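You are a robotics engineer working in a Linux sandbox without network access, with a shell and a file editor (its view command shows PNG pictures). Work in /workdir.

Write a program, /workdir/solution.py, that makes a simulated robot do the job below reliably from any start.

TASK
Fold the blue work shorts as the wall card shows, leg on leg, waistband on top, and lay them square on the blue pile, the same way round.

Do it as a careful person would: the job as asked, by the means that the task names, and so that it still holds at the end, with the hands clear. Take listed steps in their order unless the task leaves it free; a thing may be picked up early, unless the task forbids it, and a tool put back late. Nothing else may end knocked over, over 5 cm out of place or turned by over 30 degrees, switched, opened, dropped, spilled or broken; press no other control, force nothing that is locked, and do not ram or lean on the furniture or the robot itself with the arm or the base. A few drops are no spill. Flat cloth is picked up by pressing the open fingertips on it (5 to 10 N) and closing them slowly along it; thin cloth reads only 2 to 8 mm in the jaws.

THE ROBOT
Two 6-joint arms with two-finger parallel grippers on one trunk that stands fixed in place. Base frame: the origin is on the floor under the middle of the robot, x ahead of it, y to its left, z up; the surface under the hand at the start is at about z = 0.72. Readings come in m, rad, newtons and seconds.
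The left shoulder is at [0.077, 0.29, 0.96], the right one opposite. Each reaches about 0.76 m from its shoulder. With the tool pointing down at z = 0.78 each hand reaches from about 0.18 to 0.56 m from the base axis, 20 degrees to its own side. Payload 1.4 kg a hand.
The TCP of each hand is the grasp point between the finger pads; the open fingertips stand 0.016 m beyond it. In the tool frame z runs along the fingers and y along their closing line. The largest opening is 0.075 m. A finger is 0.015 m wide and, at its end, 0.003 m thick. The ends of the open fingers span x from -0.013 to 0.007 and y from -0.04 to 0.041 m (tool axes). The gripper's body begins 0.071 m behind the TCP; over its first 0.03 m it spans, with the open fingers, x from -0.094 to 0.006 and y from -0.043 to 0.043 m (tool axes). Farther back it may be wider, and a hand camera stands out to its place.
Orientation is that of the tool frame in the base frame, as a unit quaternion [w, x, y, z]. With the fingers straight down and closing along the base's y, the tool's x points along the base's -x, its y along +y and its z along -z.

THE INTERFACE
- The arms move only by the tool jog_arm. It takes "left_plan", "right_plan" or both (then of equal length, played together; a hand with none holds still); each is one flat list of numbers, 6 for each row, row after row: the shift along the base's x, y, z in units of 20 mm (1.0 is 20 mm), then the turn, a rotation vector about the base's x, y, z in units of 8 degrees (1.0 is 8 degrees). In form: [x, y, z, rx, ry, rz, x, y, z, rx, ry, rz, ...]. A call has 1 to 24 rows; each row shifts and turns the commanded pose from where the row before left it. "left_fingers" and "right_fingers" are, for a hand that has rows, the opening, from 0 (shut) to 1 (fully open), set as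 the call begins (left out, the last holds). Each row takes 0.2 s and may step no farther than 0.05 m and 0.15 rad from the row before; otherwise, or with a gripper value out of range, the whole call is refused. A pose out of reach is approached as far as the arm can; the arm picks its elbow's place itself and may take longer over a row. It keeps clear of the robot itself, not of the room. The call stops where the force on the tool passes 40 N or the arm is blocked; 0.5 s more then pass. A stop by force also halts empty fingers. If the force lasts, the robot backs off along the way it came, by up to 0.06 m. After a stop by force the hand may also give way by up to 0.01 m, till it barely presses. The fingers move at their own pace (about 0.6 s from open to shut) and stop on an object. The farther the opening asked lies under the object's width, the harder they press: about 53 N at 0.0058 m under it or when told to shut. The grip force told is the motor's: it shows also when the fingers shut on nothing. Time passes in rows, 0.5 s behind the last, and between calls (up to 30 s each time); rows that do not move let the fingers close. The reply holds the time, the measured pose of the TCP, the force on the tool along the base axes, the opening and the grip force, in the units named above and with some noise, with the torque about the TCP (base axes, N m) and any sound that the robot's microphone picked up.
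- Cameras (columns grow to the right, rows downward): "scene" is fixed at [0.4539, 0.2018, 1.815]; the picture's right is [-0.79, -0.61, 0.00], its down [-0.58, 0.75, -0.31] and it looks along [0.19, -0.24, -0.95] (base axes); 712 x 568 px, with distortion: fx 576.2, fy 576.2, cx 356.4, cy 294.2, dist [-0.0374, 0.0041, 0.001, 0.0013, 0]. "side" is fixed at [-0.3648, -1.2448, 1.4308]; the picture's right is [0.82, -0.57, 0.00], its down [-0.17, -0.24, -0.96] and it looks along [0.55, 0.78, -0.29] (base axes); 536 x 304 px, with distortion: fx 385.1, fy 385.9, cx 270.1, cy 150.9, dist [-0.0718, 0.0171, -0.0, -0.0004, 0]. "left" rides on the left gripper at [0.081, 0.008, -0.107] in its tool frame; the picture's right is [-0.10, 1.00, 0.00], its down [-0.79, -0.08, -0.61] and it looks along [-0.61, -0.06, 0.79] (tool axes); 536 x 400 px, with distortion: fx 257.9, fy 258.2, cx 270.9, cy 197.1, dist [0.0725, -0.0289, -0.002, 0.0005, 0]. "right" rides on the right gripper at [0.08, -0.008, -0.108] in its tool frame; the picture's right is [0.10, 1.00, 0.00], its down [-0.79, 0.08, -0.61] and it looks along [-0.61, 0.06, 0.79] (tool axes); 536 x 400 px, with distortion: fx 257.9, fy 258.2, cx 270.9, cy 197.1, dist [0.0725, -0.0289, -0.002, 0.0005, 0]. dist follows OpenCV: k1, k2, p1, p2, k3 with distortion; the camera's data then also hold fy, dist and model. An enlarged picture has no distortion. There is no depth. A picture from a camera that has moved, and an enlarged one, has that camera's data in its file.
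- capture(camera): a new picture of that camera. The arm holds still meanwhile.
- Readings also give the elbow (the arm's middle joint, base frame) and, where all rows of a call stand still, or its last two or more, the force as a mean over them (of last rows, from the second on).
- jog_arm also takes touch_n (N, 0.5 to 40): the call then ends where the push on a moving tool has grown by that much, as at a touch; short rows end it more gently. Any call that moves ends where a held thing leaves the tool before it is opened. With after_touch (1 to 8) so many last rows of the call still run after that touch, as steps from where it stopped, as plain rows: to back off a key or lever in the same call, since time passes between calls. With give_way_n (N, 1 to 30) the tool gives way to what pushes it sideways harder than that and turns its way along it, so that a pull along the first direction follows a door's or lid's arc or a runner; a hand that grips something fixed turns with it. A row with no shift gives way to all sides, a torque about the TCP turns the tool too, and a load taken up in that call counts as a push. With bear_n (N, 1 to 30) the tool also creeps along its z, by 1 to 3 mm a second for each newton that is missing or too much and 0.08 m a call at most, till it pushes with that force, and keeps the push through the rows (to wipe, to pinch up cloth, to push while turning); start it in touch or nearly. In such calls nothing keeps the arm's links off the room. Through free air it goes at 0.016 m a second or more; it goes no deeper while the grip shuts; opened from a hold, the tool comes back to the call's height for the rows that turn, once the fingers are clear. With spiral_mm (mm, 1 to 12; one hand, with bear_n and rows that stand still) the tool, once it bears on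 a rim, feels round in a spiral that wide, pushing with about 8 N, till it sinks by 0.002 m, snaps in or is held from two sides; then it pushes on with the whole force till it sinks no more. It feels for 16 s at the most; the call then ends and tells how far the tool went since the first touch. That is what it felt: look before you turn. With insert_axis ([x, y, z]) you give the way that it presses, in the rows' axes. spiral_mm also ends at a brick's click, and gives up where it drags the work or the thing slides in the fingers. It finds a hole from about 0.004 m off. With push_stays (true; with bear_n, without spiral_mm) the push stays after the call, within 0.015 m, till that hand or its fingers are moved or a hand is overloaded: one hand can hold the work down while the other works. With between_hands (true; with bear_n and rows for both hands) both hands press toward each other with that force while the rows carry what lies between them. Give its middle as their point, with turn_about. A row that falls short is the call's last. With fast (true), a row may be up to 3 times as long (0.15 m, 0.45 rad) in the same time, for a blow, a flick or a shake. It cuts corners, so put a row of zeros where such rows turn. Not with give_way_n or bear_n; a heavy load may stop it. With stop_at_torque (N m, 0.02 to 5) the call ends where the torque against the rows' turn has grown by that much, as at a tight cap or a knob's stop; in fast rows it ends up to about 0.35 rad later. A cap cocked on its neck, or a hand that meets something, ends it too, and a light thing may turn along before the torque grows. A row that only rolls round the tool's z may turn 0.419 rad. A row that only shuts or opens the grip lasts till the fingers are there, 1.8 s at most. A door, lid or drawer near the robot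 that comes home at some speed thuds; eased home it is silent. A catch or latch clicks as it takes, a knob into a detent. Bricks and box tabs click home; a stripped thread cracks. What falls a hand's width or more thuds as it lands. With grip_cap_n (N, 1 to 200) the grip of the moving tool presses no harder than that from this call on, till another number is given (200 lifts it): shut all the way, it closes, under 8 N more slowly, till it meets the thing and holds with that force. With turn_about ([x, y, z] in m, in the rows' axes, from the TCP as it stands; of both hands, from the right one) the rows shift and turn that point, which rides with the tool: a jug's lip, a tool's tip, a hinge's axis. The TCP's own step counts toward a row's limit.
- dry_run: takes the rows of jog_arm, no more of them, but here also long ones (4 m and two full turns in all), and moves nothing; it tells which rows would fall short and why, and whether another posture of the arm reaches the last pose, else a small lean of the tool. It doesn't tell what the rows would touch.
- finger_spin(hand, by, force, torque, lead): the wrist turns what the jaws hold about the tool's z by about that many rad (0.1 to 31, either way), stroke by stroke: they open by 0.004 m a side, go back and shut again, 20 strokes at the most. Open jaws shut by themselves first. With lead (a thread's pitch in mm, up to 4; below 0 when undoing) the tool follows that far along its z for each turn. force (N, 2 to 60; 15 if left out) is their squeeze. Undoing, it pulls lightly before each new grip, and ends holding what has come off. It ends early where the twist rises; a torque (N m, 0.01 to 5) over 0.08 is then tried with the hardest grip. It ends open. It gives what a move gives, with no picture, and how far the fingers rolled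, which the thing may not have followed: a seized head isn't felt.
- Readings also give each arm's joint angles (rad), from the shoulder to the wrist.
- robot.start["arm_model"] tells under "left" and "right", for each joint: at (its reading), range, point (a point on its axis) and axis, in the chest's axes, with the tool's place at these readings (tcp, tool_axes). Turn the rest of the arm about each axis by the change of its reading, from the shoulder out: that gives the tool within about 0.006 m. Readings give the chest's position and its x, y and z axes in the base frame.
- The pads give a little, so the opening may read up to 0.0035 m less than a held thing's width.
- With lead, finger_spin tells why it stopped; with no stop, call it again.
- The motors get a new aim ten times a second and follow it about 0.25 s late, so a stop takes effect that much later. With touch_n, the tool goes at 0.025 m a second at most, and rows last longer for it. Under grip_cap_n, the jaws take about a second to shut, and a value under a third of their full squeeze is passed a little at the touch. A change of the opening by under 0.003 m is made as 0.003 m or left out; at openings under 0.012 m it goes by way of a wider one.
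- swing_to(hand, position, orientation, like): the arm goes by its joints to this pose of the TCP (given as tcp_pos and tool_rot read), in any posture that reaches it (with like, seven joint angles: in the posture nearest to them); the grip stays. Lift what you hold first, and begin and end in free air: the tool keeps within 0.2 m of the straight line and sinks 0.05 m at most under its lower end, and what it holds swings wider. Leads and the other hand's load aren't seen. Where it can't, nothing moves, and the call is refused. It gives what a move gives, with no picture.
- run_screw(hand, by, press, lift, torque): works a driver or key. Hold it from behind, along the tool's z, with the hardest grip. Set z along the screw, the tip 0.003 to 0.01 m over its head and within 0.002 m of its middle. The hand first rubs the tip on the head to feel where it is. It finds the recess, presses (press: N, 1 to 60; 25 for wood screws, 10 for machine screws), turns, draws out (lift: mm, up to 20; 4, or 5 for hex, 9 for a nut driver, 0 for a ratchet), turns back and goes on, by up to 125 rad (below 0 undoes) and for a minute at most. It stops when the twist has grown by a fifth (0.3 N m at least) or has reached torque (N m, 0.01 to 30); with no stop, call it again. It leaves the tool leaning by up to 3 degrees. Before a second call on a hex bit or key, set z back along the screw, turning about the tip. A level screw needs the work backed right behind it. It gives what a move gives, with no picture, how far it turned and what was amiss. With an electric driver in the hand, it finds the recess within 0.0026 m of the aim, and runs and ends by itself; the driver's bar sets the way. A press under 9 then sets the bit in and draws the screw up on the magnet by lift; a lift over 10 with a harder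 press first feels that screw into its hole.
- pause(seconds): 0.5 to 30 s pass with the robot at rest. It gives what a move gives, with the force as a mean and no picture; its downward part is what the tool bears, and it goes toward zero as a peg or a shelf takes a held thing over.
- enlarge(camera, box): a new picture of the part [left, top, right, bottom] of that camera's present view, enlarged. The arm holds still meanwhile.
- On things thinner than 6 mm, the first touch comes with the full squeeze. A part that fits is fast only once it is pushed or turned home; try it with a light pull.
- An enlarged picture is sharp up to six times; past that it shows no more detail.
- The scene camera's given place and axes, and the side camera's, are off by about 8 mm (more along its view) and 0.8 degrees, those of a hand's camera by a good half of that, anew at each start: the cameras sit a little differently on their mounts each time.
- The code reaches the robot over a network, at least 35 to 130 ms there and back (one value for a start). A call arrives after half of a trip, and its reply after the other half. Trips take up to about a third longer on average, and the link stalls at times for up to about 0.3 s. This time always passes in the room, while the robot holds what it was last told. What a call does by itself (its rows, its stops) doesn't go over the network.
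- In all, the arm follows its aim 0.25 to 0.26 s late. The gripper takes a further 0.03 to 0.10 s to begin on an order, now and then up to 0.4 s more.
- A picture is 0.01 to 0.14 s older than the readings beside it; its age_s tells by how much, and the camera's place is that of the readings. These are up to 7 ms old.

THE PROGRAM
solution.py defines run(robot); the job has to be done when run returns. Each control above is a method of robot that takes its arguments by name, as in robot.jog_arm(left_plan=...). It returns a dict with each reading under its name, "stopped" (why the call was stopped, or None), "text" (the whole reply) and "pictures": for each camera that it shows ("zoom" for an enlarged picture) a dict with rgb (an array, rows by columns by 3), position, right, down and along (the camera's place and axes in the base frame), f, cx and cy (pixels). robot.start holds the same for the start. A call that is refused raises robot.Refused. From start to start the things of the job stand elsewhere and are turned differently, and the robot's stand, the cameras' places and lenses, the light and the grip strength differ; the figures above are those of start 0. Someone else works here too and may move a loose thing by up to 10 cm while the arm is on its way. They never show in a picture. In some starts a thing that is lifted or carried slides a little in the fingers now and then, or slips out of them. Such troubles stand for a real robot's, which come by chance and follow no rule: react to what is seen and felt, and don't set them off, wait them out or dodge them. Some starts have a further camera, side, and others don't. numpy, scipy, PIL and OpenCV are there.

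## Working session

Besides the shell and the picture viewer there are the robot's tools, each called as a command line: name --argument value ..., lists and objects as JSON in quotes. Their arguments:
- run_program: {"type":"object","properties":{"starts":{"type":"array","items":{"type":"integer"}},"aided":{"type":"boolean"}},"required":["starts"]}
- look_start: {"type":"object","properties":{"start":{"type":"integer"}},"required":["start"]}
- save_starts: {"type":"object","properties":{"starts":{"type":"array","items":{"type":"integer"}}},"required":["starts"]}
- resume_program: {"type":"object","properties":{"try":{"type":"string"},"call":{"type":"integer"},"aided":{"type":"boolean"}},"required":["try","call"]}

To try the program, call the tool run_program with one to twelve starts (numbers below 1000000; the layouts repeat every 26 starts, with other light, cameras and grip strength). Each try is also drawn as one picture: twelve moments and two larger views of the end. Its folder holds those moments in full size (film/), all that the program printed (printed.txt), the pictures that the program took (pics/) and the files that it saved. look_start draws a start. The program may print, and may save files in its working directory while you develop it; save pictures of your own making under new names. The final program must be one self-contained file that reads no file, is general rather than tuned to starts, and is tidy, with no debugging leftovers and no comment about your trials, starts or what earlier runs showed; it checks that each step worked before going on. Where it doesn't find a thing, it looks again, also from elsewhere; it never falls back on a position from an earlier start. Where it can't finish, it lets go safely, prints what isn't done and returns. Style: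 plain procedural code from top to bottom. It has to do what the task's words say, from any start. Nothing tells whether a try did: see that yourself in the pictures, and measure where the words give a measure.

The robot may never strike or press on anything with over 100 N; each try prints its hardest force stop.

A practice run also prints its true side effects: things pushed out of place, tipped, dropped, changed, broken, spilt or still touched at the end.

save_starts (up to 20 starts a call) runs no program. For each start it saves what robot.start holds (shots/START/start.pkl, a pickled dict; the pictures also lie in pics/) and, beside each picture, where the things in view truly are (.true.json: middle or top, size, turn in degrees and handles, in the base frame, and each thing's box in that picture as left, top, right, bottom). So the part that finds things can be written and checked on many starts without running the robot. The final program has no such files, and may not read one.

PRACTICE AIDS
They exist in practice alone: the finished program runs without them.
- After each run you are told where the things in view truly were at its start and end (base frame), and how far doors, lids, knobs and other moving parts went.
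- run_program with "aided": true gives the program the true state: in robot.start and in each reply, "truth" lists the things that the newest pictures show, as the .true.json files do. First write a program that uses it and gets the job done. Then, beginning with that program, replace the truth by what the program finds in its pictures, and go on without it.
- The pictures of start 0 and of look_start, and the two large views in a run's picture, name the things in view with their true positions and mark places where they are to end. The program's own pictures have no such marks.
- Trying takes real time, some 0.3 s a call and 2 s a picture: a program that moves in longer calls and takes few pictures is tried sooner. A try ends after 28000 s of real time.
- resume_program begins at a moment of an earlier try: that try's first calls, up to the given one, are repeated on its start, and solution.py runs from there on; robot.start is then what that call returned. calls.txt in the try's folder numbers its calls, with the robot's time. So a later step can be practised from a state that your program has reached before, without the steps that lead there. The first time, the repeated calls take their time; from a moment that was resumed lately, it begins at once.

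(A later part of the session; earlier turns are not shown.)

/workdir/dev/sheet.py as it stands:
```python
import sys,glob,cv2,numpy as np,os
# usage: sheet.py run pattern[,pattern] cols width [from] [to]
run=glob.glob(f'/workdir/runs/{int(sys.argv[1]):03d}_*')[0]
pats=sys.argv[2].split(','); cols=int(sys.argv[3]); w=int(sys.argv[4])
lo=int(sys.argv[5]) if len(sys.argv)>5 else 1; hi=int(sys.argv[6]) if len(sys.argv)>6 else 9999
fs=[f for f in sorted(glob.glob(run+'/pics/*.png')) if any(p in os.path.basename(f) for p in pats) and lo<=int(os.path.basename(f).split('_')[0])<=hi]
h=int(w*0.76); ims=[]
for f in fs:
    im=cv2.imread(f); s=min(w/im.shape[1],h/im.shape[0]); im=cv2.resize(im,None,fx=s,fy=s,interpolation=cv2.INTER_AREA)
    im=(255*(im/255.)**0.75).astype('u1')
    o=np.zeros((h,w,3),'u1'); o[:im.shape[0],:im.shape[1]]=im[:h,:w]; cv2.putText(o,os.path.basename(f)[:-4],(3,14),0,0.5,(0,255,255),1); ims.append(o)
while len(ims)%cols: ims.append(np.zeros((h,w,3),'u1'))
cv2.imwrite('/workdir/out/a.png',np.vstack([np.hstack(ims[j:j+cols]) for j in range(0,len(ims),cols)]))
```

```bash
cd /workdir && ls && ls dev src runs | head -120 && cat src/a_base.py
```

```text
dev
out
pics
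runs
shots
solution.py
src
start0
dev:
card.py
data.py
dbg.py
e1.py
e10.py
e11.py
e12.py
e13.py
e2.py
e3.py
e4.py
e5.py
e6.py
e7.py
e8.py
e9.py
fake.py
k1.py
k2.py
k3.py
k4.py
k5.py
keys.pkl
kin.py
lay.py
lay2.py
lib0.py
mk.py
orth.py
seg.py
sheet.py
t1.py
t2.py
t3.py
t4.py
t5.py
t6.py
t7.py
t8.py
view.py
vis.py
x1.py
x2.py

runs:
002_start0
003_start8
004_start8
005_start8
006_start8
007_start8
008_start8
009_start8
010_start8
011_start8
012_start8
013_start8
014_start8
015_start8
016_start8
017_start0
017_start1
017_start17
017_start5
018_start0
018_start15
018_start19
018_start5
019_start0
019_start15
019_start19
019_start4
019_start5
019_start7
021_start0
021_start104
021_start109
021_start130
021_start135
021_start26
021_start31
021_start5
021_start52
021_start57
021_start78
021_start83
022_start0
022_start15
022_start19
022_start4
022_start5
022_start7
023_start109
023_start31
023_start5
023_start57
023_start83
024_start0
024_start15
024_start19
024_start4
024_start5
024_start7

src:
a_base.py
b_see.py
c_steps.py
"""Fold the work shorts leg on leg, then in half, and lay them square on the pile.

Lengths are metres and angles degrees (joints: radians), in the base frame.
A hand pose is (fingertips, rotation).  A place on the table is (x, y, heading).
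"""
import cv2
import numpy as np
from scipy.optimize import least_squares
from scipy.spatial.transform import Rotation

TABLE = 0.72
HANDS = ('left', 'right')
SIDE = {'left': 1, 'right': -1}
JOINTS = [0, 1, 3, 4, 5, 6]     # the entries of the joint readings that move
FINGERTIP = 0.016               # from the TCP to the fingertips
UP = np.array([0.0, 0.0, 1.0])

# The cut of the shorts: u from the hems to the waistband, v from the middle seam to the left.
LEFT_CUT = np.array([(0.189, 0), (0.183, 0.009), (0.165, 0.0175), (0, 0.035), (0, 0.3185), (0.17, 0.302),
                     (0.192, 0.286), (0.225, 0.284), (0.30, 0.266), (0.37, 0.238), (0.44, 0.198), (0.479, 0.197)])
RIGHT_CUT = LEFT_CUT * (1, -1)
CROTCH, HEM_CORNER, WAIST_CORNER = LEFT_CUT[0], LEFT_CUT[4], LEFT_CUT[-1]
SPREAD_CUT = np.vstack([LEFT_CUT, RIGHT_CUT[:0:-1]])
STRIP_CUT = np.vstack([RIGHT_CUT, (0.479, 0)])
# Folded pairs about their middle, the waistband toward +u: the upper and the lower one of the pile.
FOLDED_CUT = np.array([(0.135, 0.152), (0.131, -0.040), (0.087, -0.043), (0.062, -0.059), (0.061, -0.137),
                       (-0.11, -0.130), (-0.137, -0.119), (-0.129, 0.157)])
LOWER_CUT = np.array([(0.125, 0.150), (0.125, -0.039), (0.087, -0.040), (0.06, -0.056), (0.053, -0.151),
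                      (-0.05, -0.145), (-0.11, -0.134), (-0.146, -0.110), (-0.133, 0.155)])
# A shape is a list of layers: (outline, height over the table).
SPREAD = [(SPREAD_CUT, 0.002), (SPREAD_CUT, 0.008)]
STRIP = [(STRIP_CUT, 0.003), (STRIP_CUT, 0.013)]
PILE = [(FOLDED_CUT, 0.030), (LOWER_CUT, 0.008)]

state = {}


class Trouble(Exception):
    """A step can't be done."""


# ---------------------------------------------------------------- geometry

def turned(vector):
    return Rotation.from_rotvec(vector).as_matrix()


def spin(angle):
    c, s = np.cos(np.radians(angle)), np.sin(np.radians(angle))
    return np.array([[c, -s], [s, c]])


def direction(vector):
    return np.degrees(np.arctan2(vector[1], vector[0]))


def wrap(angle):
    return (angle + 180) % 360 - 180


def on_table(place, points):
    """Points of a thing that lies at this place, in the base frame."""
    return np.asarray(points) @ spin(place[2]).T + place[:2]


def in_own(place, points):
    return (np.asarray(points) - place[:2]) @ spin(place[2])


def placed(point, spot, heading):
    """The place of a thing that has its own point at this spot."""
    return np.r_[spot - spin(heading) @ point, heading]


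def outside(outline, points):
    """How far each point lies outside an outline (below 0: inside)."""
    sides = np.roll(outline, -1, 0) - outline
    d = points[:, None] - outline
    along = np.clip((d * sides).sum(2) / (sides * sides).sum(1), 0, 1)
    distance = np.sqrt(((d - along[..., None] * sides) ** 2).sum(2).min(1))
    spans = (d[..., 1] < 0) != (d[..., 1] < sides[:, 1])
    before = (d[..., 0] * sides[:, 1] - d[..., 1] * sides[:, 0]) * np.sign(sides[:, 1]) < 0
    return np.where((spans & before).sum(1) % 2, -distance, distance)


def rim(outline):
    """Points a centimetre apart along an outline, and the outward normals there."""
    points, normals = [], []
    for a, b in zip(outline, np.roll(outline, -1, 0)):
        length = np.linalg.norm(b - a)
        n = max(1, round(length / 0.01))
        points += [a + (b - a) * (k + 0.5) / n for k in range(n)]
        normals += [spin(90) @ (b - a) / length] * n
    points, normals = np.array(points), np.array(normals)
    return points, normals * np.sign(outside(outline, points + 0.001 * normals))[:, None]


# ---------------------------------------------------------------- the arms

def forward(hand, q):
    """The TCP and the tool's rotation at these joint angles, with each joint's point and axis."""
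    model = state['model'][hand]
    rotation, shift, points, axes = np.eye(3), state['chest'], [], []
    for angle, j in zip(q, JOINTS):
        point, axis = np.array(model['point'][j]), np.array(model['axis'][j])
        points.append(rotation @ point + shift)
        axes.append(rotation @ axis)
        step = cv2.Rodrigues(axis / np.linalg.norm(axis) * (angle - model['at'][j]))[0]
        shift, rotation = shift + rotation @ (point - step @ point), rotation @ step
    return rotation @ model['tcp'] + shift, rotation @ np.transpose(model['tool_axes']), np.array(points), np.array(axes)


def inverse(hand, tips, tool, q):
    """The joint readings near q that bring a hand to a true pose, and whether the arm takes them with ease."""
    for _ in range(15):
        tcp, rotation, points, axes = forward(hand, q + state['errors'][hand][:6])
        error = np.r_[tips - FINGERTIP * tool[:, 2] - tcp, 0.2 * Rotation.from_matrix(tool @ rotation.T).as_rotvec()]
        if np.linalg.norm(error) < 0.001:
            break
        slope = np.vstack([np.cross(axes, tcp - points).T, 0.2 * axes.T])
        change = slope.T @ np.linalg.solve(slope @ slope.T + 1e-4 * np.eye(6), error)
        q = q + change * min(1, 0.4 / np.abs(change).max())
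        q[2] = max(q[2], 0.5)
    low, high = np.array(state['model'][hand]['range'])[JOINTS].T
    low[2] = 0.65               # a straighter elbow is weak
    return q, np.linalg.norm(error) < 0.002 and (q > low + 0.06).all() and (q < high - 0.06).all()


def misreading(hand, q, offsets):
    """The rotation and shift that take a pose as read at q to where it truly is."""
    read_at, read_tool = forward(hand, q)[:2]
    true_at, true_tool = forward(hand, q + offsets)[:2]
    rotation = true_tool @ read_tool.T
    return rotation, true_at - rotation @ read_at


def joints(hand):
    return np.array(state['reply'][hand + '_joint angles'])[JOINTS]


def as_read(hand):
    w, x, y, z = state['reply'][hand + '_tool_rot']
    return np.array(state['reply'][hand + '_tcp_pos']), Rotation.from_quat([x, y, z, w]).as_matrix()


def where(hand):
    """The true pose of a hand."""
    tcp, tool = as_read(hand)
    rotation, shift = misreading(hand, joints(hand), state['errors'][hand][:6])
    return rotation @ (tcp + FINGERTIP * tool[:, 2]) + shift, rotation @ tool


def take_stock(hands):
    """Count the next move from where the hands are, so that it makes up for their trailing."""
    for hand in hands:
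        state['aim'][hand], state['command'][hand] = where(hand), as_read(hand)


def leant(tool, angle, heading):
    """Swing the fingers toward a heading."""
    return turned(np.radians(angle) * np.r_[spin(heading) @ (0, -1), 0]) @ tool


def pose(spot, height, yaw, *leans):
    """A hand pose over a spot, with any number of leans (angle, heading)."""
    tool = turned(np.radians(yaw) * UP) @ np.diag([-1.0, 1.0, -1.0])
    for angle, heading in leans:
        tool = leant(tool, angle, heading)
    return np.r_[spot, TABLE + height], tool


def within_reach(hand, tips, tool):
    """The pose with the fingers swung away from the shoulder by as much as the arm needs to reach it."""
    outward = direction(tips[:2] - state['model'][hand]['point'][0][:2])
    for angle in range(0, 70, 3):
        if inverse(hand, tips, leant(tool, angle, outward), joints(hand))[1]:
            return tips, leant(tool, angle, outward)
    return tips, tool


def raised(poses, height):
    return {hand: (tips + height * UP, tool) for hand, (tips, tool) in poses.items()}


def aimed(hands):
    return {hand: state['aim'][hand] for hand in hands}


def width(hand):
    return state['reply'][hand + '_width']


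def move(way, step=0.045, fingers=None, **options):
    """Take the hands through a list of {hand: pose}; tell whether they got to the last one."""
    hands = list(way[0])
    poses = {hand: [state['aim'][hand]] for hand in hands}
    for goal in way:
        start = {hand: poses[hand][-1] for hand in hands}
        goal = {hand: within_reach(hand, *goal[hand]) for hand in hands}
        shift = {hand: goal[hand][0] - start[hand][0] for hand in hands}
        turn = {hand: Rotation.from_matrix(goal[hand][1] @ start[hand][1].T).as_rotvec() for hand in hands}
        n = int(max(max(np.linalg.norm(shift[hand]) / step, np.linalg.norm(turn[hand]) / 0.125) for hand in hands)) + 1
        for hand in hands:
            poses[hand] += [(start[hand][0] + shift[hand] * k / n, turned(turn[hand] * k / n) @ start[hand][1])
                            for k in range(1, n + 1)]
    for first in range(1, len(poses[hands[0]]), 24):
        plans = dict(options)
        for hand in hands:
            q, offsets, rows = joints(hand), state['errors'][hand][:6], []
            for tips, tool in poses[hand][first:first + 24]:
                q = inverse(hand, tips, tool, q)[0]
                rotation, shift = misreading(hand, q, offsets)
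                last_tcp, last_tool = state['command'][hand]
                row_shift = rotation.T @ (tips - FINGERTIP * tool[:, 2] - shift) - last_tcp
                row_turn = Rotation.from_matrix(rotation.T @ tool @ last_tool.T).as_rotvec()
                row_shift *= min(1, 0.049 / (np.linalg.norm(row_shift) + 1e-9))
                row_turn *= min(1, 0.148 / (np.linalg.norm(row_turn) + 1e-9))
                rows += [*(row_shift / 0.02), *(np.degrees(row_turn) / 8)]
                state['aim'][hand] = tips, tool
                state['command'][hand] = last_tcp + row_shift, turned(row_turn) @ last_tool
            plans[hand + '_plan'] = [float(value) for value in rows]
            if fingers is not None:
                plans[hand + '_fingers'] = fingers
        state['reply'] = state['robot'].jog_arm(**plans)
        if state['reply']['stopped'] or any(np.linalg.norm(where(h)[0] - state['aim'][h][0]) > 0.04 for h in hands):
            take_stock(hands)
            return False
    return True
```

```bash
cd /workdir && cat src/b_see.py src/c_steps.py
```

```text
# ---------------------------------------------------------------- seeing

def blueness(rgb, blur):
    smooth = cv2.GaussianBlur(rgb.astype(np.float32), (0, 0), blur) + 6
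    return np.log(smooth[..., 2] / smooth[..., 0]), smooth.mean(2)


def cloth_blueness(rgb):
    """How blue the cloth is to this camera, from a picture that shows cloth and table."""
    blue, light = blueness(rgb, 2)
    pale = np.median(blue[light > np.percentile(light, 80)])
    cloth = (blue > pale + 0.28) & (blue < pale + 0.58)
    return np.median(blue[cloth]) if cloth.mean() > 0.02 else None


def see(camera):
    """Take a picture.  Its view holds labels (1 cloth, -1 table, 0 other) and rays to the cloth's edges."""
    picture = state['robot'].capture(camera=camera)['pictures'][camera]
    if state['blue'].get(camera) is None:
        state['blue'][camera] = cloth_blueness(picture['rgb'])
    level = state['blue'][camera]
    view = {'camera': camera, 'joints': joints(camera) if camera in HANDS else None,
            'position': np.array(picture['position']),
            'axes': np.transpose([picture['right'], picture['down'], picture['along']]),
            'lens': np.array([[picture['f'], 0, picture['cx']], [0, picture.get('fy', picture['f']), picture['cy']], [0, 0, 1]]),
            'bend': np.array(picture.get('dist', [0] * 5), float),
            'labels': np.zeros(picture['rgb'].shape[:2], np.float32), 'rays': np.zeros((0, 3))}
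    if level is None:
        return view
    blue, light = blueness(picture['rgb'], 1.6)
    blue -= level
    cloth = cv2.morphologyEx(((blue > -0.12) & (blue < 0.2)).astype(np.uint8), cv2.MORPH_OPEN, np.ones((3, 3)))
    lit = light > (1.15 * np.median(light[cloth > 0]) if cloth.any() else 0)
    table = cv2.morphologyEx(((blue < -0.34) & (blue > -0.6) & lit).astype(np.uint8), cv2.MORPH_OPEN, np.ones((2, 2)))
    view['labels'] = cloth.astype(np.float32) - table
    between = (cv2.distanceTransform(1 - cloth, cv2.DIST_L2, 3) < 4) & (cv2.distanceTransform(1 - table, cv2.DIST_L2, 3) < 3.5)
    over = blueness(picture['rgb'], 1)[0] - (level - 0.29)
    edges = []
    for dy, dx in ((0, 1), (1, 0)):
        a, b = over[:over.shape[0] - dy, :over.shape[1] - dx], over[dy:, dx:]
        y, x = np.nonzero((a * b < 0) & between[:a.shape[0], :a.shape[1]])
        share = a[y, x] / (a[y, x] - b[y, x])
        edges.append(np.c_[x + share * dx, y + share * dy])
    edges = np.vstack(edges)
    if len(edges):
        edges = edges[np.unique(edges // 4, axis=0, return_index=True)[1]]
        flat = cv2.undistortPoints(edges[:, None].astype(float), view['lens'], view['bend'])[:, 0]
        rays = np.c_[flat, np.ones(len(flat))]
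        view['rays'] = rays[rays @ view['axes'][2] < -0.3 * np.linalg.norm(rays, axis=1)]
    return view


def viewpoint(view, errors):
    """The true position and axes of a view's camera.  Errors: six joint offsets, the mount's turn, its shift."""
    error = errors[view['camera']]
    position, axes = view['position'] + view['axes'] @ error[9:], view['axes'] @ turned(error[6:9])
    if view['joints'] is None:
        return position, axes
    rotation, shift = misreading(view['camera'], view['joints'], error[:6])
    return rotation @ position + shift, rotation @ axes


def sight_lines(views, errors):
    """Each edge ray as its spot at table height, its run for each metre of height, and that spot's likely error."""
    lines = []
    for view in views:
        position, axes = viewpoint(view, errors)
        rays, height = view['rays'] @ axes.T, position[2] - TABLE
        run = rays[:, :2] / np.minimum(rays[:, 2:], -0.05)
        blur = 0.0015 if view['joints'] is None else 0.005
        lines.append(np.c_[position[:2] - run * height, run, 0.001 + blur * height * (1 + (run ** 2).sum(1))])
    return np.vstack(lines)


def miss(lines, shape, place):
    """How far each sight line passes outside a shape at this place."""
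    return np.min([outside(outline, in_own(place, lines[:, :2] + height * lines[:, 2:4])) for outline, height in shape], 0)


def labels_at(views, spots, height):
    """What the views show at these spots: from 1 (cloth) to -1 (table); 0 where they don't tell."""
    total, count = 0, 0
    for view in views:
        position, axes = viewpoint(view, state['errors'])
        ahead = (np.c_[spots, np.full(len(spots), TABLE + height)] - position) @ axes
        flat = ahead[:, :2] / np.maximum(ahead[:, 2:], 1e-3)
        r2 = (flat ** 2).sum(1, keepdims=True)
        pixels = flat * (1 + view['bend'][0] * r2 + view['bend'][1] * r2 ** 2) @ view['lens'][:2, :2] + view['lens'][:2, 2]
        rows, columns = view['labels'].shape
        shown = (r2[:, 0] < 2) & (pixels >= 0).all(1) & (pixels <= (columns - 1, rows - 1)).all(1)
        x, y = np.where(shown[:, None], pixels, 0).round().astype(int).T
        label = view['labels'][y, x] * shown
        total, count = total + label, count + np.abs(label)
    return total / np.maximum(count, 1)


def within(points, part):
    if part is None:
        return np.ones(len(points), bool)
    return (points[:, 0] > part[0]) & (points[:, 0] < part[1]) & (points[:, 1] > part[2]) & (points[:, 1] < part[3])


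def search(views, shape, guess, shift, turn, part=None):
    """The place near the guess where most of the outline has cloth inside it and table outside."""
    points, normals = rim(shape[0][0])
    points, normals = points[within(points, part)], normals[within(points, part)]
    middle = points.mean(0)
    centre, cell = on_table(guess, middle), 0.005
    half = int((np.linalg.norm(points - middle, axis=1).max() + shift + 0.03) / cell) + 2
    grid = np.stack(np.meshgrid(*[np.arange(-half, half + 1)] * 2, indexing='ij'), -1).reshape(-1, 2)
    chart = labels_at(views, centre + cell * grid, np.mean([height for _, height in shape]))
    chart = cv2.GaussianBlur(chart.reshape(2 * half + 1, -1), (0, 0), 1).ravel()
    steps = grid[(np.abs(grid).max(1) <= shift / cell) & (grid % 2 == 0).all(1)]
    stride = np.array([2 * half + 1, 1])
    best = (-np.inf, guess)
    for change in np.arange(-(turn // 2), turn // 2 + 1) * 2.0:
        heading = guess[2] + change
        inner, outer = [(((points - middle + band * normals) @ spin(heading).T / cell).round().astype(int) + half) @ stride
                        for band in (-0.012, 0.012)]
        cells = (steps @ stride)[:, None]
        score = np.clip(np.minimum(chart[cells + inner], -chart[cells + outer]), -0.4, 1).mean(1)
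        score -= 0.03 * ((steps * cell / shift) ** 2).sum(1) + 0.03 * (change / turn) ** 2
        if score.max() > best[0]:
            best = score.max(), placed(middle, centre + cell * steps[score.argmax()], heading)
    return best[1]


def locate(views, shape, guess, shift=0.12, turn=16, part=None):
    """The place of a shape, or of a part (u from, u to, v from, v to) of it; None if the views don't show it."""
    place = search(views, shape, guess, shift, turn, part)
    points, normals = rim(shape[0][0])
    points, normals = points[within(points, part)], normals[within(points, part)]
    middle, height = points.mean(0), np.mean([height for _, height in shape])
    lines = sight_lines(views, state['errors'])
    for band, scale in ((0.02, 3), (0.01, 1)):
        spots = in_own(place, lines[:, :2] + height * lines[:, 2:4])
        near = lines[within(spots, part) & (np.abs(miss(lines, shape, place)) < band)]
        if len(near) < 10:
            return None
        centre, heading = on_table(place, middle), place[2]
        fit = least_squares(lambda x: np.r_[miss(near, shape, placed(middle, centre + x[:2] / 100, heading + x[2])) / near[:, 4], x / 2],
                            np.zeros(3), loss='cauchy', f_scale=scale, diff_step=1e-4)
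        place = placed(middle, centre + fit.x[:2] / 100, heading + fit.x[2])
    inner, outer = [labels_at(views, on_table(place, points + band * normals), height) for band in (-0.012, 0.012)]
    agrees, differs = np.mean((inner > 0.3) & (outer < -0.3)), np.mean(inner < -0.3)
    doubt = np.sqrt(np.diag(np.linalg.inv(fit.jac.T @ fit.jac)))
    state['fit'] = agrees, differs, doubt, len(near)
    return place if agrees > 0.25 and differs < 0.15 and doubt[:2].max() < 0.3 else None


def adjust(views, things, scales):
    """Fit the errors of arms and cameras, and the places of the things, to all these views together.

    things is a list of (shape, place).  Gives the new places and, for each view, the share of its edges that fit.
    """
    cameras = sorted({view['camera'] for view in views})
    likely = {camera: np.r_[[0.045] * 6, [0.008] * 3, [0.004] * 3] if camera in HANDS else
              np.r_[[0] * 6, [0.014] * 3, [0.012] * 3] for camera in cameras}
    thinned = [dict(view, rays=view['rays'][::len(view['rays']) // 150 + 1]) for view in views]

    def unpack(x):
        errors = {camera: x[12 * k:12 * k + 12] * likely[camera] for k, camera in enumerate(cameras)}
        return errors, [place + change * (0.03, 0.03, 3) for (_, place), change in zip(things, x[12 * len(cameras):].reshape(-1, 3))]

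    def misses(x, some):
        errors, places = unpack(x)
        lines = sight_lines(some, errors)
        return np.min([miss(lines, shape, place) for (shape, _), place in zip(things, places)], 0) / lines[:, 4]

    def costs(x, scale):
        errors, edges = unpack(x)[0], misses(x, thinned)
        # Joint offsets mostly turn the hand; they leave the TCP within some millimetres of its reading.
        drift = [forward(view['camera'], view['joints'] + errors[view['camera']][:6])[0] - forward(view['camera'], view['joints'])[0]
                 for view in views if view['joints'] is not None]
        return np.r_[0.3 * np.sign(edges) * np.sqrt(np.log1p((edges / scale) ** 2)), x, np.ravel(drift) / 0.004]

    x = np.r_[np.concatenate([state['errors'][camera] / np.maximum(likely[camera], 1e-9) for camera in cameras]), np.zeros(3 * len(things))]
    for scale in scales:
        x = least_squares(costs, x, args=(scale,), max_nfev=8, ftol=1e-3).x
    errors, places = unpack(x)
    state['errors'].update(errors)
    return places, [np.mean(np.abs(misses(x, [view])) < 1.5) if len(view['rays']) else 0 for view in thinned]


# ---------------------------------------------------------------- small actions

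def look(cameras=('scene', 'left', 'right')):
    return [see(camera) for camera in cameras]


def overview():
    """Poses high over the table's near edge from which the hands' cameras see the work."""
    return {hand: pose((0.255, 0.26 * side), 0.33, -30 * side, (20, -25 * side))
            for hand, side in SIDE.items()}


def stand_back(hands=HANDS):
    """Take the hands up, back along the table and then out to the overview."""
    goal = {hand: overview()[hand] for hand in hands}
    up = {hand: (np.r_[tips[:2], max(tips[2], TABLE + 0.12)], tool) for hand, (tips, tool) in aimed(hands).items()}
    back = {hand: (np.r_[0.32, (2 * up[hand][0][1] + tips[1]) / 3, TABLE + 0.26], tool) for hand, (tips, tool) in goal.items()}
    move([up, back, goal], fingers=1)
    take_stock(hands)


def hover(poses, fingers):
    """Bring the hands over these poses, from above."""
    if not move([raised(poses, 0.14), raised(poses, 0.07)], fingers=fingers):
        raise Trouble('the hands did not get over the cloth')


def approach(places, find, poses_at, fingers):
    """Hover over a thing and look again, until it is seen to lie where the hands are.  Gives its places."""
    for _ in range(4):
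        hover(poses_at(places), fingers)
        seen = find(look(), places)
        if any(place is None for place in seen):
            stand_back()
            seen = find(look(), places)
            if any(place is None for place in seen):
                raise Trouble('the shorts are not to be seen as they should lie')
        elif all(np.linalg.norm(poses_at(seen)[hand][0] - old[0]) < 0.025 for hand, old in poses_at(places).items()):
            return seen
        places = seen
    raise Trouble('the shorts do not lie still')


def press(poses, depth):
    """Set the fingertips on the cloth and bear on it by aiming this much deeper."""
    take_stock(poses)
    move([raised(poses, 0.03), raised(poses, -depth)], step=0.014)
    lacking = {hand: depth + 0.003 - (where(hand)[0][2] - state['aim'][hand][0][2]) for hand in poses}
    if max(abs(value) for value in lacking.values()) > 0.003:
        for hand in poses:
            tcp, tool = state['command'][hand]
            state['command'][hand] = tcp + np.clip(lacking[hand], -0.012, 0.012) * UP, tool
        move([aimed(poses)])


def pinch(poses, opening):
    """Press the open fingertips on the cloth and close them along it."""
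    move([raised(poses, 0.05)], fingers=opening)
    press(poses, 0.004)
    move([aimed(poses)] * 2, fingers=0, grip_cap_n=50)


def slide(way, depth):
    """Press shut fingers on the cloth at the first poses and take it along through the others."""
    press(way[0], depth)
    arrived = move([raised(poses, -depth) for poses in way[1:]], step=0.03)
    move([raised(aimed(way[0]), 0.07)], step=0.025)
    return arrived


# ---------------------------------------------------------------- the steps

BODY = (0.22, 0.6, -0.4, 0.12)
INNER_LEG = (-0.1, 0.175, 0.0, 0.22)
CORNERS = {'left': (0.37, 0.6, 0.07, 0.4), 'right': (-0.1, 0.16, 0.2, 0.4)}
GRIPS = {'left': np.array([0.451, 0.190]), 'right': np.array([0.035, 0.3075])}
LANDINGS = {'left': np.array([0.451, -0.175]), 'right': np.array([0.035, -0.292])}
RIDGE = np.array([0.203, -0.140])
HITCH = np.array([-0.128, 0.120])
TOW_LINE, TOW_LENGTH = 140, 0.24
PACKET = [(FOLDED_CUT, 0.005), (FOLDED_CUT, 0.018)]


def survey():
    """Find the shorts and the pile, and calibrate arms and cameras on them."""
    views = look(HANDS)
    move([overview()], fingers=1)
    views += look()
    shorts = search([views[2]], SPREAD, np.array([0.24, 0.0, 0.0]), 0.25, 24)
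    for u, v, height, yaw, lean in ((0.08, 0.24, 0.29, -90, 18), (0.2, 0.18, 0.24, -90, 25), (0.22, 0.18, 0.09, -90, 15),
                                    (0.09, 0.20, 0.13, 0, 0)):
        spots = {hand: np.clip(on_table(shorts, (u, v * side)), (0.3, -0.34), (0.47, 0.34)) for hand, side in SIDE.items()}
        move([{hand: pose(spots[hand], height, yaw * side, (lean, 0)) for hand, side in SIDE.items()}])
        views += look(HANDS)
    (shorts,), _ = adjust(views, [(SPREAD, shorts)], (8, 3))
    pile = np.r_[on_table(shorts, (0.2, 0.55)), shorts[2]]
    move([{'left': pose((0.26, pile[1] - 0.1), 0.31, 35, (18, 30)), 'right': watch_pose(pile)}])
    views += look()
    move([{'left': pose((0.29, pile[1] - 0.15), 0.31, 80, (20, 25))}])
    views += look(['left'])
    pile = locate(views[-4:], PILE, pile, 0.2, 30)
    if pile is None:
        raise Trouble('the pile was not found')
    (shorts, pile), fits = adjust(views, [(SPREAD, shorts), (PILE, pile)], (2, 0.7))
    state['home'], state['pile'] = shorts, pile
    stand_back()


def watch_pose(pile):
    """Where the right hand's camera sees the pile and the table before it."""
    return pose((0.38, min(0.08, pile[1] - 0.48)), 0.31, 75, (28, 65))


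def turn_shorts(shorts):
    """Give the spread shorts a quarter turn, so that their left side lies toward the robot."""
    home = state['home']
    goal = on_table(home, CROTCH)
    goal += np.clip((0.47, -0.04) - goal, (-0.02, -0.03), (0.07, 0.02))
    grips = {'left': (0.37, 0.18), 'right': (0.15, -0.205)}

    def poses_at(places, s=0):
        crotch = on_table(places[0], CROTCH)
        spot = crotch + (goal - crotch) * s ** 3 + (0, 0.035 * np.sin(np.pi * s))
        place = placed(CROTCH, spot, places[0][2] + (home[2] + 94 - places[0][2]) * s)
        return {hand: pose(on_table(place, grips[hand]), 0, yaw) for hand, yaw in (('left', 55 * s - 115), ('right', 90 * s))}

    places = approach([shorts], lambda views, old: [locate(views, SPREAD, old[0])], poses_at, 0)
    slide([poses_at(places, s) for s in np.linspace(0, 1, 13)], 0.007)
    stand_back()
    return placed(CROTCH, goal, home[2] + 88)


def bring_leg(body):
    """Draw the left leg, which lags in the turn, into line, and push its corner in to where a hand can pinch it."""
    nearest = max(0.235, state['home'][0])
    views = look()
    body = locate(views, SPREAD, body, part=BODY)
    if body is None:
        raise Trouble('the turned shorts were not found')
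    crotch = on_table(body, CROTCH)
    leg = locate(views, SPREAD, placed(CROTCH, crotch, body[2] - 25), 0.04, 34, INNER_LEG)
    if leg is None:
        raise Trouble('the left leg was not found')
    if leg[2] < body[2] - 6:
        grip = next(((0.04, v) for v in np.arange(0.22, 0.08, -0.01) if on_table(leg, (0.04, v))[0] > nearest + 0.01), (0.04, 0.08))
        root = on_table(leg, CROTCH)
        way = [{'left': pose(on_table(body, (0.41, 0.08)), 0, -70),
                'right': pose(on_table(placed(CROTCH, root + (crotch - root) * s, leg[2] + (body[2] + 3 - leg[2]) * s), grip), 0, 88)}
               for s in np.linspace(0, 1, 6)]
        hover(way[0], 0)
        slide(way, 0.007)
        stand_back()
        views = look()
    corner = locate(views, SPREAD, body, 0.05, 14, INNER_LEG)
    if corner is None:
        corner = body
    for _ in range(3):
        push = nearest - on_table(corner, HEM_CORNER)[0]
        if push < 0.005:
            break
        grip = next(((0.05, v) for v in np.arange(0.27, 0.1, -0.01) if on_table(corner, (0.05, v))[0] > nearest - 0.015), (0.05, 0.1))
        spot = on_table(corner, grip)
        way = [{'right': pose(spot + shift, 0, 88, (6, 180))} for shift in ((0, 0), (push + 0.02, 0.1 * push))]
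        hover(way[0], 0)
        slide(way, 0.007)
        stand_back()
        views = look()
        corner = locate(views, SPREAD, placed(grip, spot + (push + 0.01, 0), corner[2] + 8), 0.06, 24, CORNERS['right'])
        if corner is None:
            raise Trouble('the corner of the left leg was not found')
    return body, corner


def fold_leg_on_leg(body, corner):
    """Take the left side by waistband and hem, draw the shorts near, and lay the left half on the right."""
    def find(views, places):
        return [locate(views, SPREAD, place, 0.06, 14, CORNERS[hand]) for hand, place in zip(HANDS, places)]

    def poses_at(places):
        return {'left': pose(on_table(places[0], GRIPS['left']), 0, places[0][2] - 180),
                'right': pose(on_table(places[1], GRIPS['right']), 0, np.clip(places[1][2], 80, 90 + 300 * max(0, on_table(places[1], GRIPS['right'])[0] - 0.235)))}

    places = approach([body, corner], find, poses_at, 0.6)
    pinch(poses_at(places), 0.6)
    waist = state['aim']['left'][0][:2]
    span = np.linalg.norm(GRIPS['left'] - GRIPS['right']) - 0.004
    back = max(0.225, state['home'][0] - 0.06)

    def held(x_left, z_left, lean_left, x_right, z_right, lean_right):
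        y = waist[1] - np.sqrt(span ** 2 - (z_left - z_right) ** 2 - (x_left - x_right) ** 2)
        return {'left': pose((x_left, waist[1]), z_left, -90, (lean_left, 0)),
                'right': pose((x_right, y), z_right, 90, (lean_right, 0))}

    x = state['aim']['right'][0][0]
    move([held(waist[0] + 0.01, 0.03, -10, x + 0.015, 0.04, -10), held(waist[0], 0.10, -20, x + 0.01, 0.18, -15),
          held(back + 0.03, 0.16, -10, back + 0.01, 0.27, 5), held(back + 0.02, 0.22, 0, back, 0.35, 15)], step=0.03)
    guess = placed(CROTCH, np.array([back + 0.1, waist[1] - 0.26]), 96)
    lower = locate(look(), SPREAD, guess, part=(-0.1, 0.6, -0.4, -0.08))
    if lower is None:
        raise Trouble('the right half was not found')

    def over(places, share, z_left, z_right, lean_left, lean_right):
        spots = {hand: on_table(place, LANDINGS[hand] * (1, share)) for hand, place in zip(HANDS, places)}
        return {'left': pose(spots['left'], z_left, places[0][2] - 180, (lean_left, 0)),
                'right': pose(spots['right'], z_right, places[1][2], (lean_right, 0))}

    places = [lower, lower]
    move([over(places, 0, 0.17, 0.29, -10, 10), over(places, 0.5, 0.11, 0.18, -20, 10),
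          over(places, 0.85, 0.05, 0.065, -25, 0)], step=0.03)
    views = look()
    for k, hand in enumerate(HANDS):
        u_from, u_to, v_from, v_to = CORNERS[hand]
        seen = locate(views, SPREAD, lower, 0.03, 6, (u_from, u_to, -v_to, -v_from))
        places[k] = lower if seen is None else seen
    take_stock(HANDS)
    move([over(places, 1, 0.016, 0.016, -25, 0)], step=0.015)
    move([{hand: (tips + (0.005, 0, 0), tool) for hand, (tips, tool) in aimed(HANDS).items()}], fingers=0.25)
    move([{hand: (tips + (0.015, 0, 0.05), tool) for hand, (tips, tool) in aimed(HANDS).items()}], step=0.015)
    stand_back()
    strip = locate(look(), STRIP, lower, 0.05, 10)
    if strip is None:
        raise Trouble('the legs do not lie on each other')
    return strip


def run(robot):
    begin(robot)
    survey()
    body = turn_shorts(state['home'])
    body, corner = bring_leg(body)
    strip = fold_leg_on_leg(body, corner)


def begin(robot):
    state.update(robot=robot, reply=robot.start, model=robot.start['arm_model'], chest=np.array(robot.start['chest position']),
                 errors={camera: np.zeros(12) for camera in ('scene',) + HANDS}, blue={}, aim={}, command={},
                 home=np.zeros(3))
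    take_stock(HANDS)
```

```bash
cd /workdir && cat dev/mk.py dev/e12.py dev/view.py; python3 dev/sheet.py 14 scene,zoom,left 4 450
```

```text
import sys,glob,pickle,base64,os
# mk.py final | dev [entry.py] [RUN:CALL ...]
core=''.join(open(f).read() for f in sorted(glob.glob('/workdir/src/*.py')))
a=sys.argv[1:]
if a[0]=='final': out=core
else:
    out=core+open('/workdir/dev/dbg.py').read(); res=[]
    kf='/workdir/dev/keys.pkl'; K=pickle.load(open(kf,'rb')) if os.path.exists(kf) else {}
    for d in os.listdir('/workdir/shots'):
        if int(d) not in K: st=pickle.load(open(f'/workdir/shots/{d}/start.pkl','rb')); K[int(d)]=st['left_joint angles']+st['right_joint angles']+st['left_wrist_force']+st['right_wrist_force']+list(st['pictures']['scene']['position'])
    pickle.dump(K,open(kf,'wb')); K={k:[round(float(x),3) for x in v] for k,v in K.items()}
    out+=f'''
KEYS={K}
def start_number():
    st=state['robot'].start; v=np.r_[st['left_joint angles'],st['right_joint angles'],st['left_wrist_force'],st['right_wrist_force'],st['pictures']['scene']['position']]
    return min(KEYS,key=lambda k:(np.abs(v-KEYS[k])*np.r_[[1]*14,[0.002]*6,[1]*3]).sum())
'''
    for x in a[1:]:
        if x.endswith('.py'): out+='\n'+open(x).read()
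        else:
            run,n=x.split(':'); L=pickle.load(open(f'/workdir/runs/{run}/log.pkl','rb')); res.append((int(n),)+L['states'][int(n)])
    if res: out+='\nRESUME='+repr(base64.b64encode(pickle.dumps(res)))+'\n'
open('/workdir/solution.py','w').write(out); compile(out,'s','exec')
def run(robot):
    init(robot)
    H,th=V(0.351,-0.218),98.5
    M0=W(H,th,0.2,-0.14); M1=V(0.43,0.09); T=-3
    def at(s,z):
        M=M0+(M1-M0)*s; a=th+(T-th)*s
        return {'left':poke('left',M+rot2(a)@[0.17,0.05,z]),'right':poke('right',M+rot2(a)@[-0.13,-0.04,z])}
    go(at(0,0.05),tag='above',fingers={'left':0,'right':0})
    go(at(0,-0.006),tag='press',step=0.014)
    curve([at(s,-0.006) for s in np.linspace(0,1,13)[1:]],tag='turn')
    rel(LR,[0,0,0.06])
    go({'left':tip(V(0.36,0.36,0.85),ori(80)),'right':tip(V(0.33,-0.22,0.85),ori(70))},tag='aside',fingers={'left':1,'right':1})
    H,th=sframe()
    def P(M,a,z,l,w=0.105,s=20):
        return {'left':tip(M+rot2(a)@[0,w,z],lean(ori(a+90,-5),l,a)),'right':tip(M+rot2(a)@[0,-w,z],lean(ori(a+90,s),l,a))}
    M=W(H,th,0.203,-0.137)
    go(P(M,th,0.09,0),tag='over')
    pinch(P(M,th,0,0),opening=1,press=0.010)
    E=V(0.33,0.15); a=-20
    Q=lambda s,z,l: P(E+rot2(a)@[s,0,0],a,z,l)
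    curve([P(M+[0.01,0,0],th,0.10,8),P(V(0.48,0.08),-5,0.21,30),Q(0.24,0.32,52),Q(0.32,0.32,60)],tag='lift')
    snap('scene','left','right'); zoom()
    curve([Q(0.33,0.29,60),Q(0.26,0.255,55),Q(0.235,0.21,50),Q(0.15,0.16,40)],tag='lay')
    snap('scene'); zoom()
    curve([Q(0.07,0.09,35),Q(0,0.03,30)],tag='lay')
    snap('scene','left','right')
    hold('right',1,fingers={'right':0.6},tag='open')
    curve([{'right':Q(-0.03,0.05,20)['right']},{'right':Q(-0.03,0.13,5)['right']},{'right':tip(V(0.28,-0.30,0.93),ori(20))}],tag='away')
    truth(); zoom()
    L=lambda x,y,z,a,l: {'left':tip(V(x,y,ZT+z),lean(ori(a+90,-5),l,a))}
    curve([L(0.43,0.28,0.075,-25,25),L(0.47,0.38,0.075,-30,25)],tag='drag')
    truth(); snap('left'); zoom()
    curve([L(0.46,0.47,0.065,-25,25),L(0.39,0.56,0.06,-10,22)],tag='drag')
    truth(); snap('left'); zoom()
    curve([L(0.275,0.612,0.055,4,15)],tag='drag')
    hold('left',1,fingers={'left':0.6},tag='open')
    curve([L(0.26,0.612,0.13,4,0)],tag='away')
    go({'left':tip(V(0.30,0.2,0.95),ori(20))},tag='aside')
    truth(); zoom()
import sys,glob; sys.path.insert(0,'/workdir/dev')
from data import *
# view.py RUN[_startS] cam(s|l|r|L|R) n1,n2|last|all cols [x0 x1 y0 y1 res]   (lower case: top-down, upper case: raw)
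ims=[]; a=sys.argv[1:]
b=list(map(float,a[4:9])) if len(a)>4 else [0.1,0.9,-0.5,0.8,0.003]
for run in sorted(glob.glob(f'/workdir/runs/{a[0]}*') if '_' not in a[0] else [f'/workdir/runs/{x}' for x in a[0].split(',')],key=lambda s:int(s.split('start')[1].split('_')[0])):
    L=pickle.load(open(run+'/log.pkl','rb'))
    ps=[p for p in L['pics'] if p['cam'][0] in a[1].lower()]
    if a[2].startswith('last'): ps=ps[-int(a[2][4:] or 1):]
    elif '-' in a[2]: lo,hi=map(int,a[2].split('-')); ps=[p for p in ps if lo<=p['n']<=hi]
    elif a[2]!='all': ps=[p for p in ps if p['n'] in map(int,a[2].split(','))]
    for p in ps:
        c=dict(p['pic']); c['rgb']=cv2.imdecode(c['rgb'],1); g=190/np.percentile(c['rgb'],90)
        if p['cam'][0] in a[1]: o=ortho(c,z=0.727,x=b[:2],y=b[2:4],res=b[4],gain=g)
        else: o=cv2.convertScaleAbs(c['rgb'][:,:,::-1],alpha=g); w=1850//int(a[3]); o=cv2.resize(o,None,fx=w/o.shape[1],fy=w/o.shape[1],interpolation=cv2.INTER_AREA)
        o=np.ascontiguousarray(o); cv2.putText(o,run.split('start')[1]+' #%d'%p['n']+p['cam'][0],(3,16),0,0.55,(0,0,255),2); ims.append(o)
tile(ims,int(a[3]))
```

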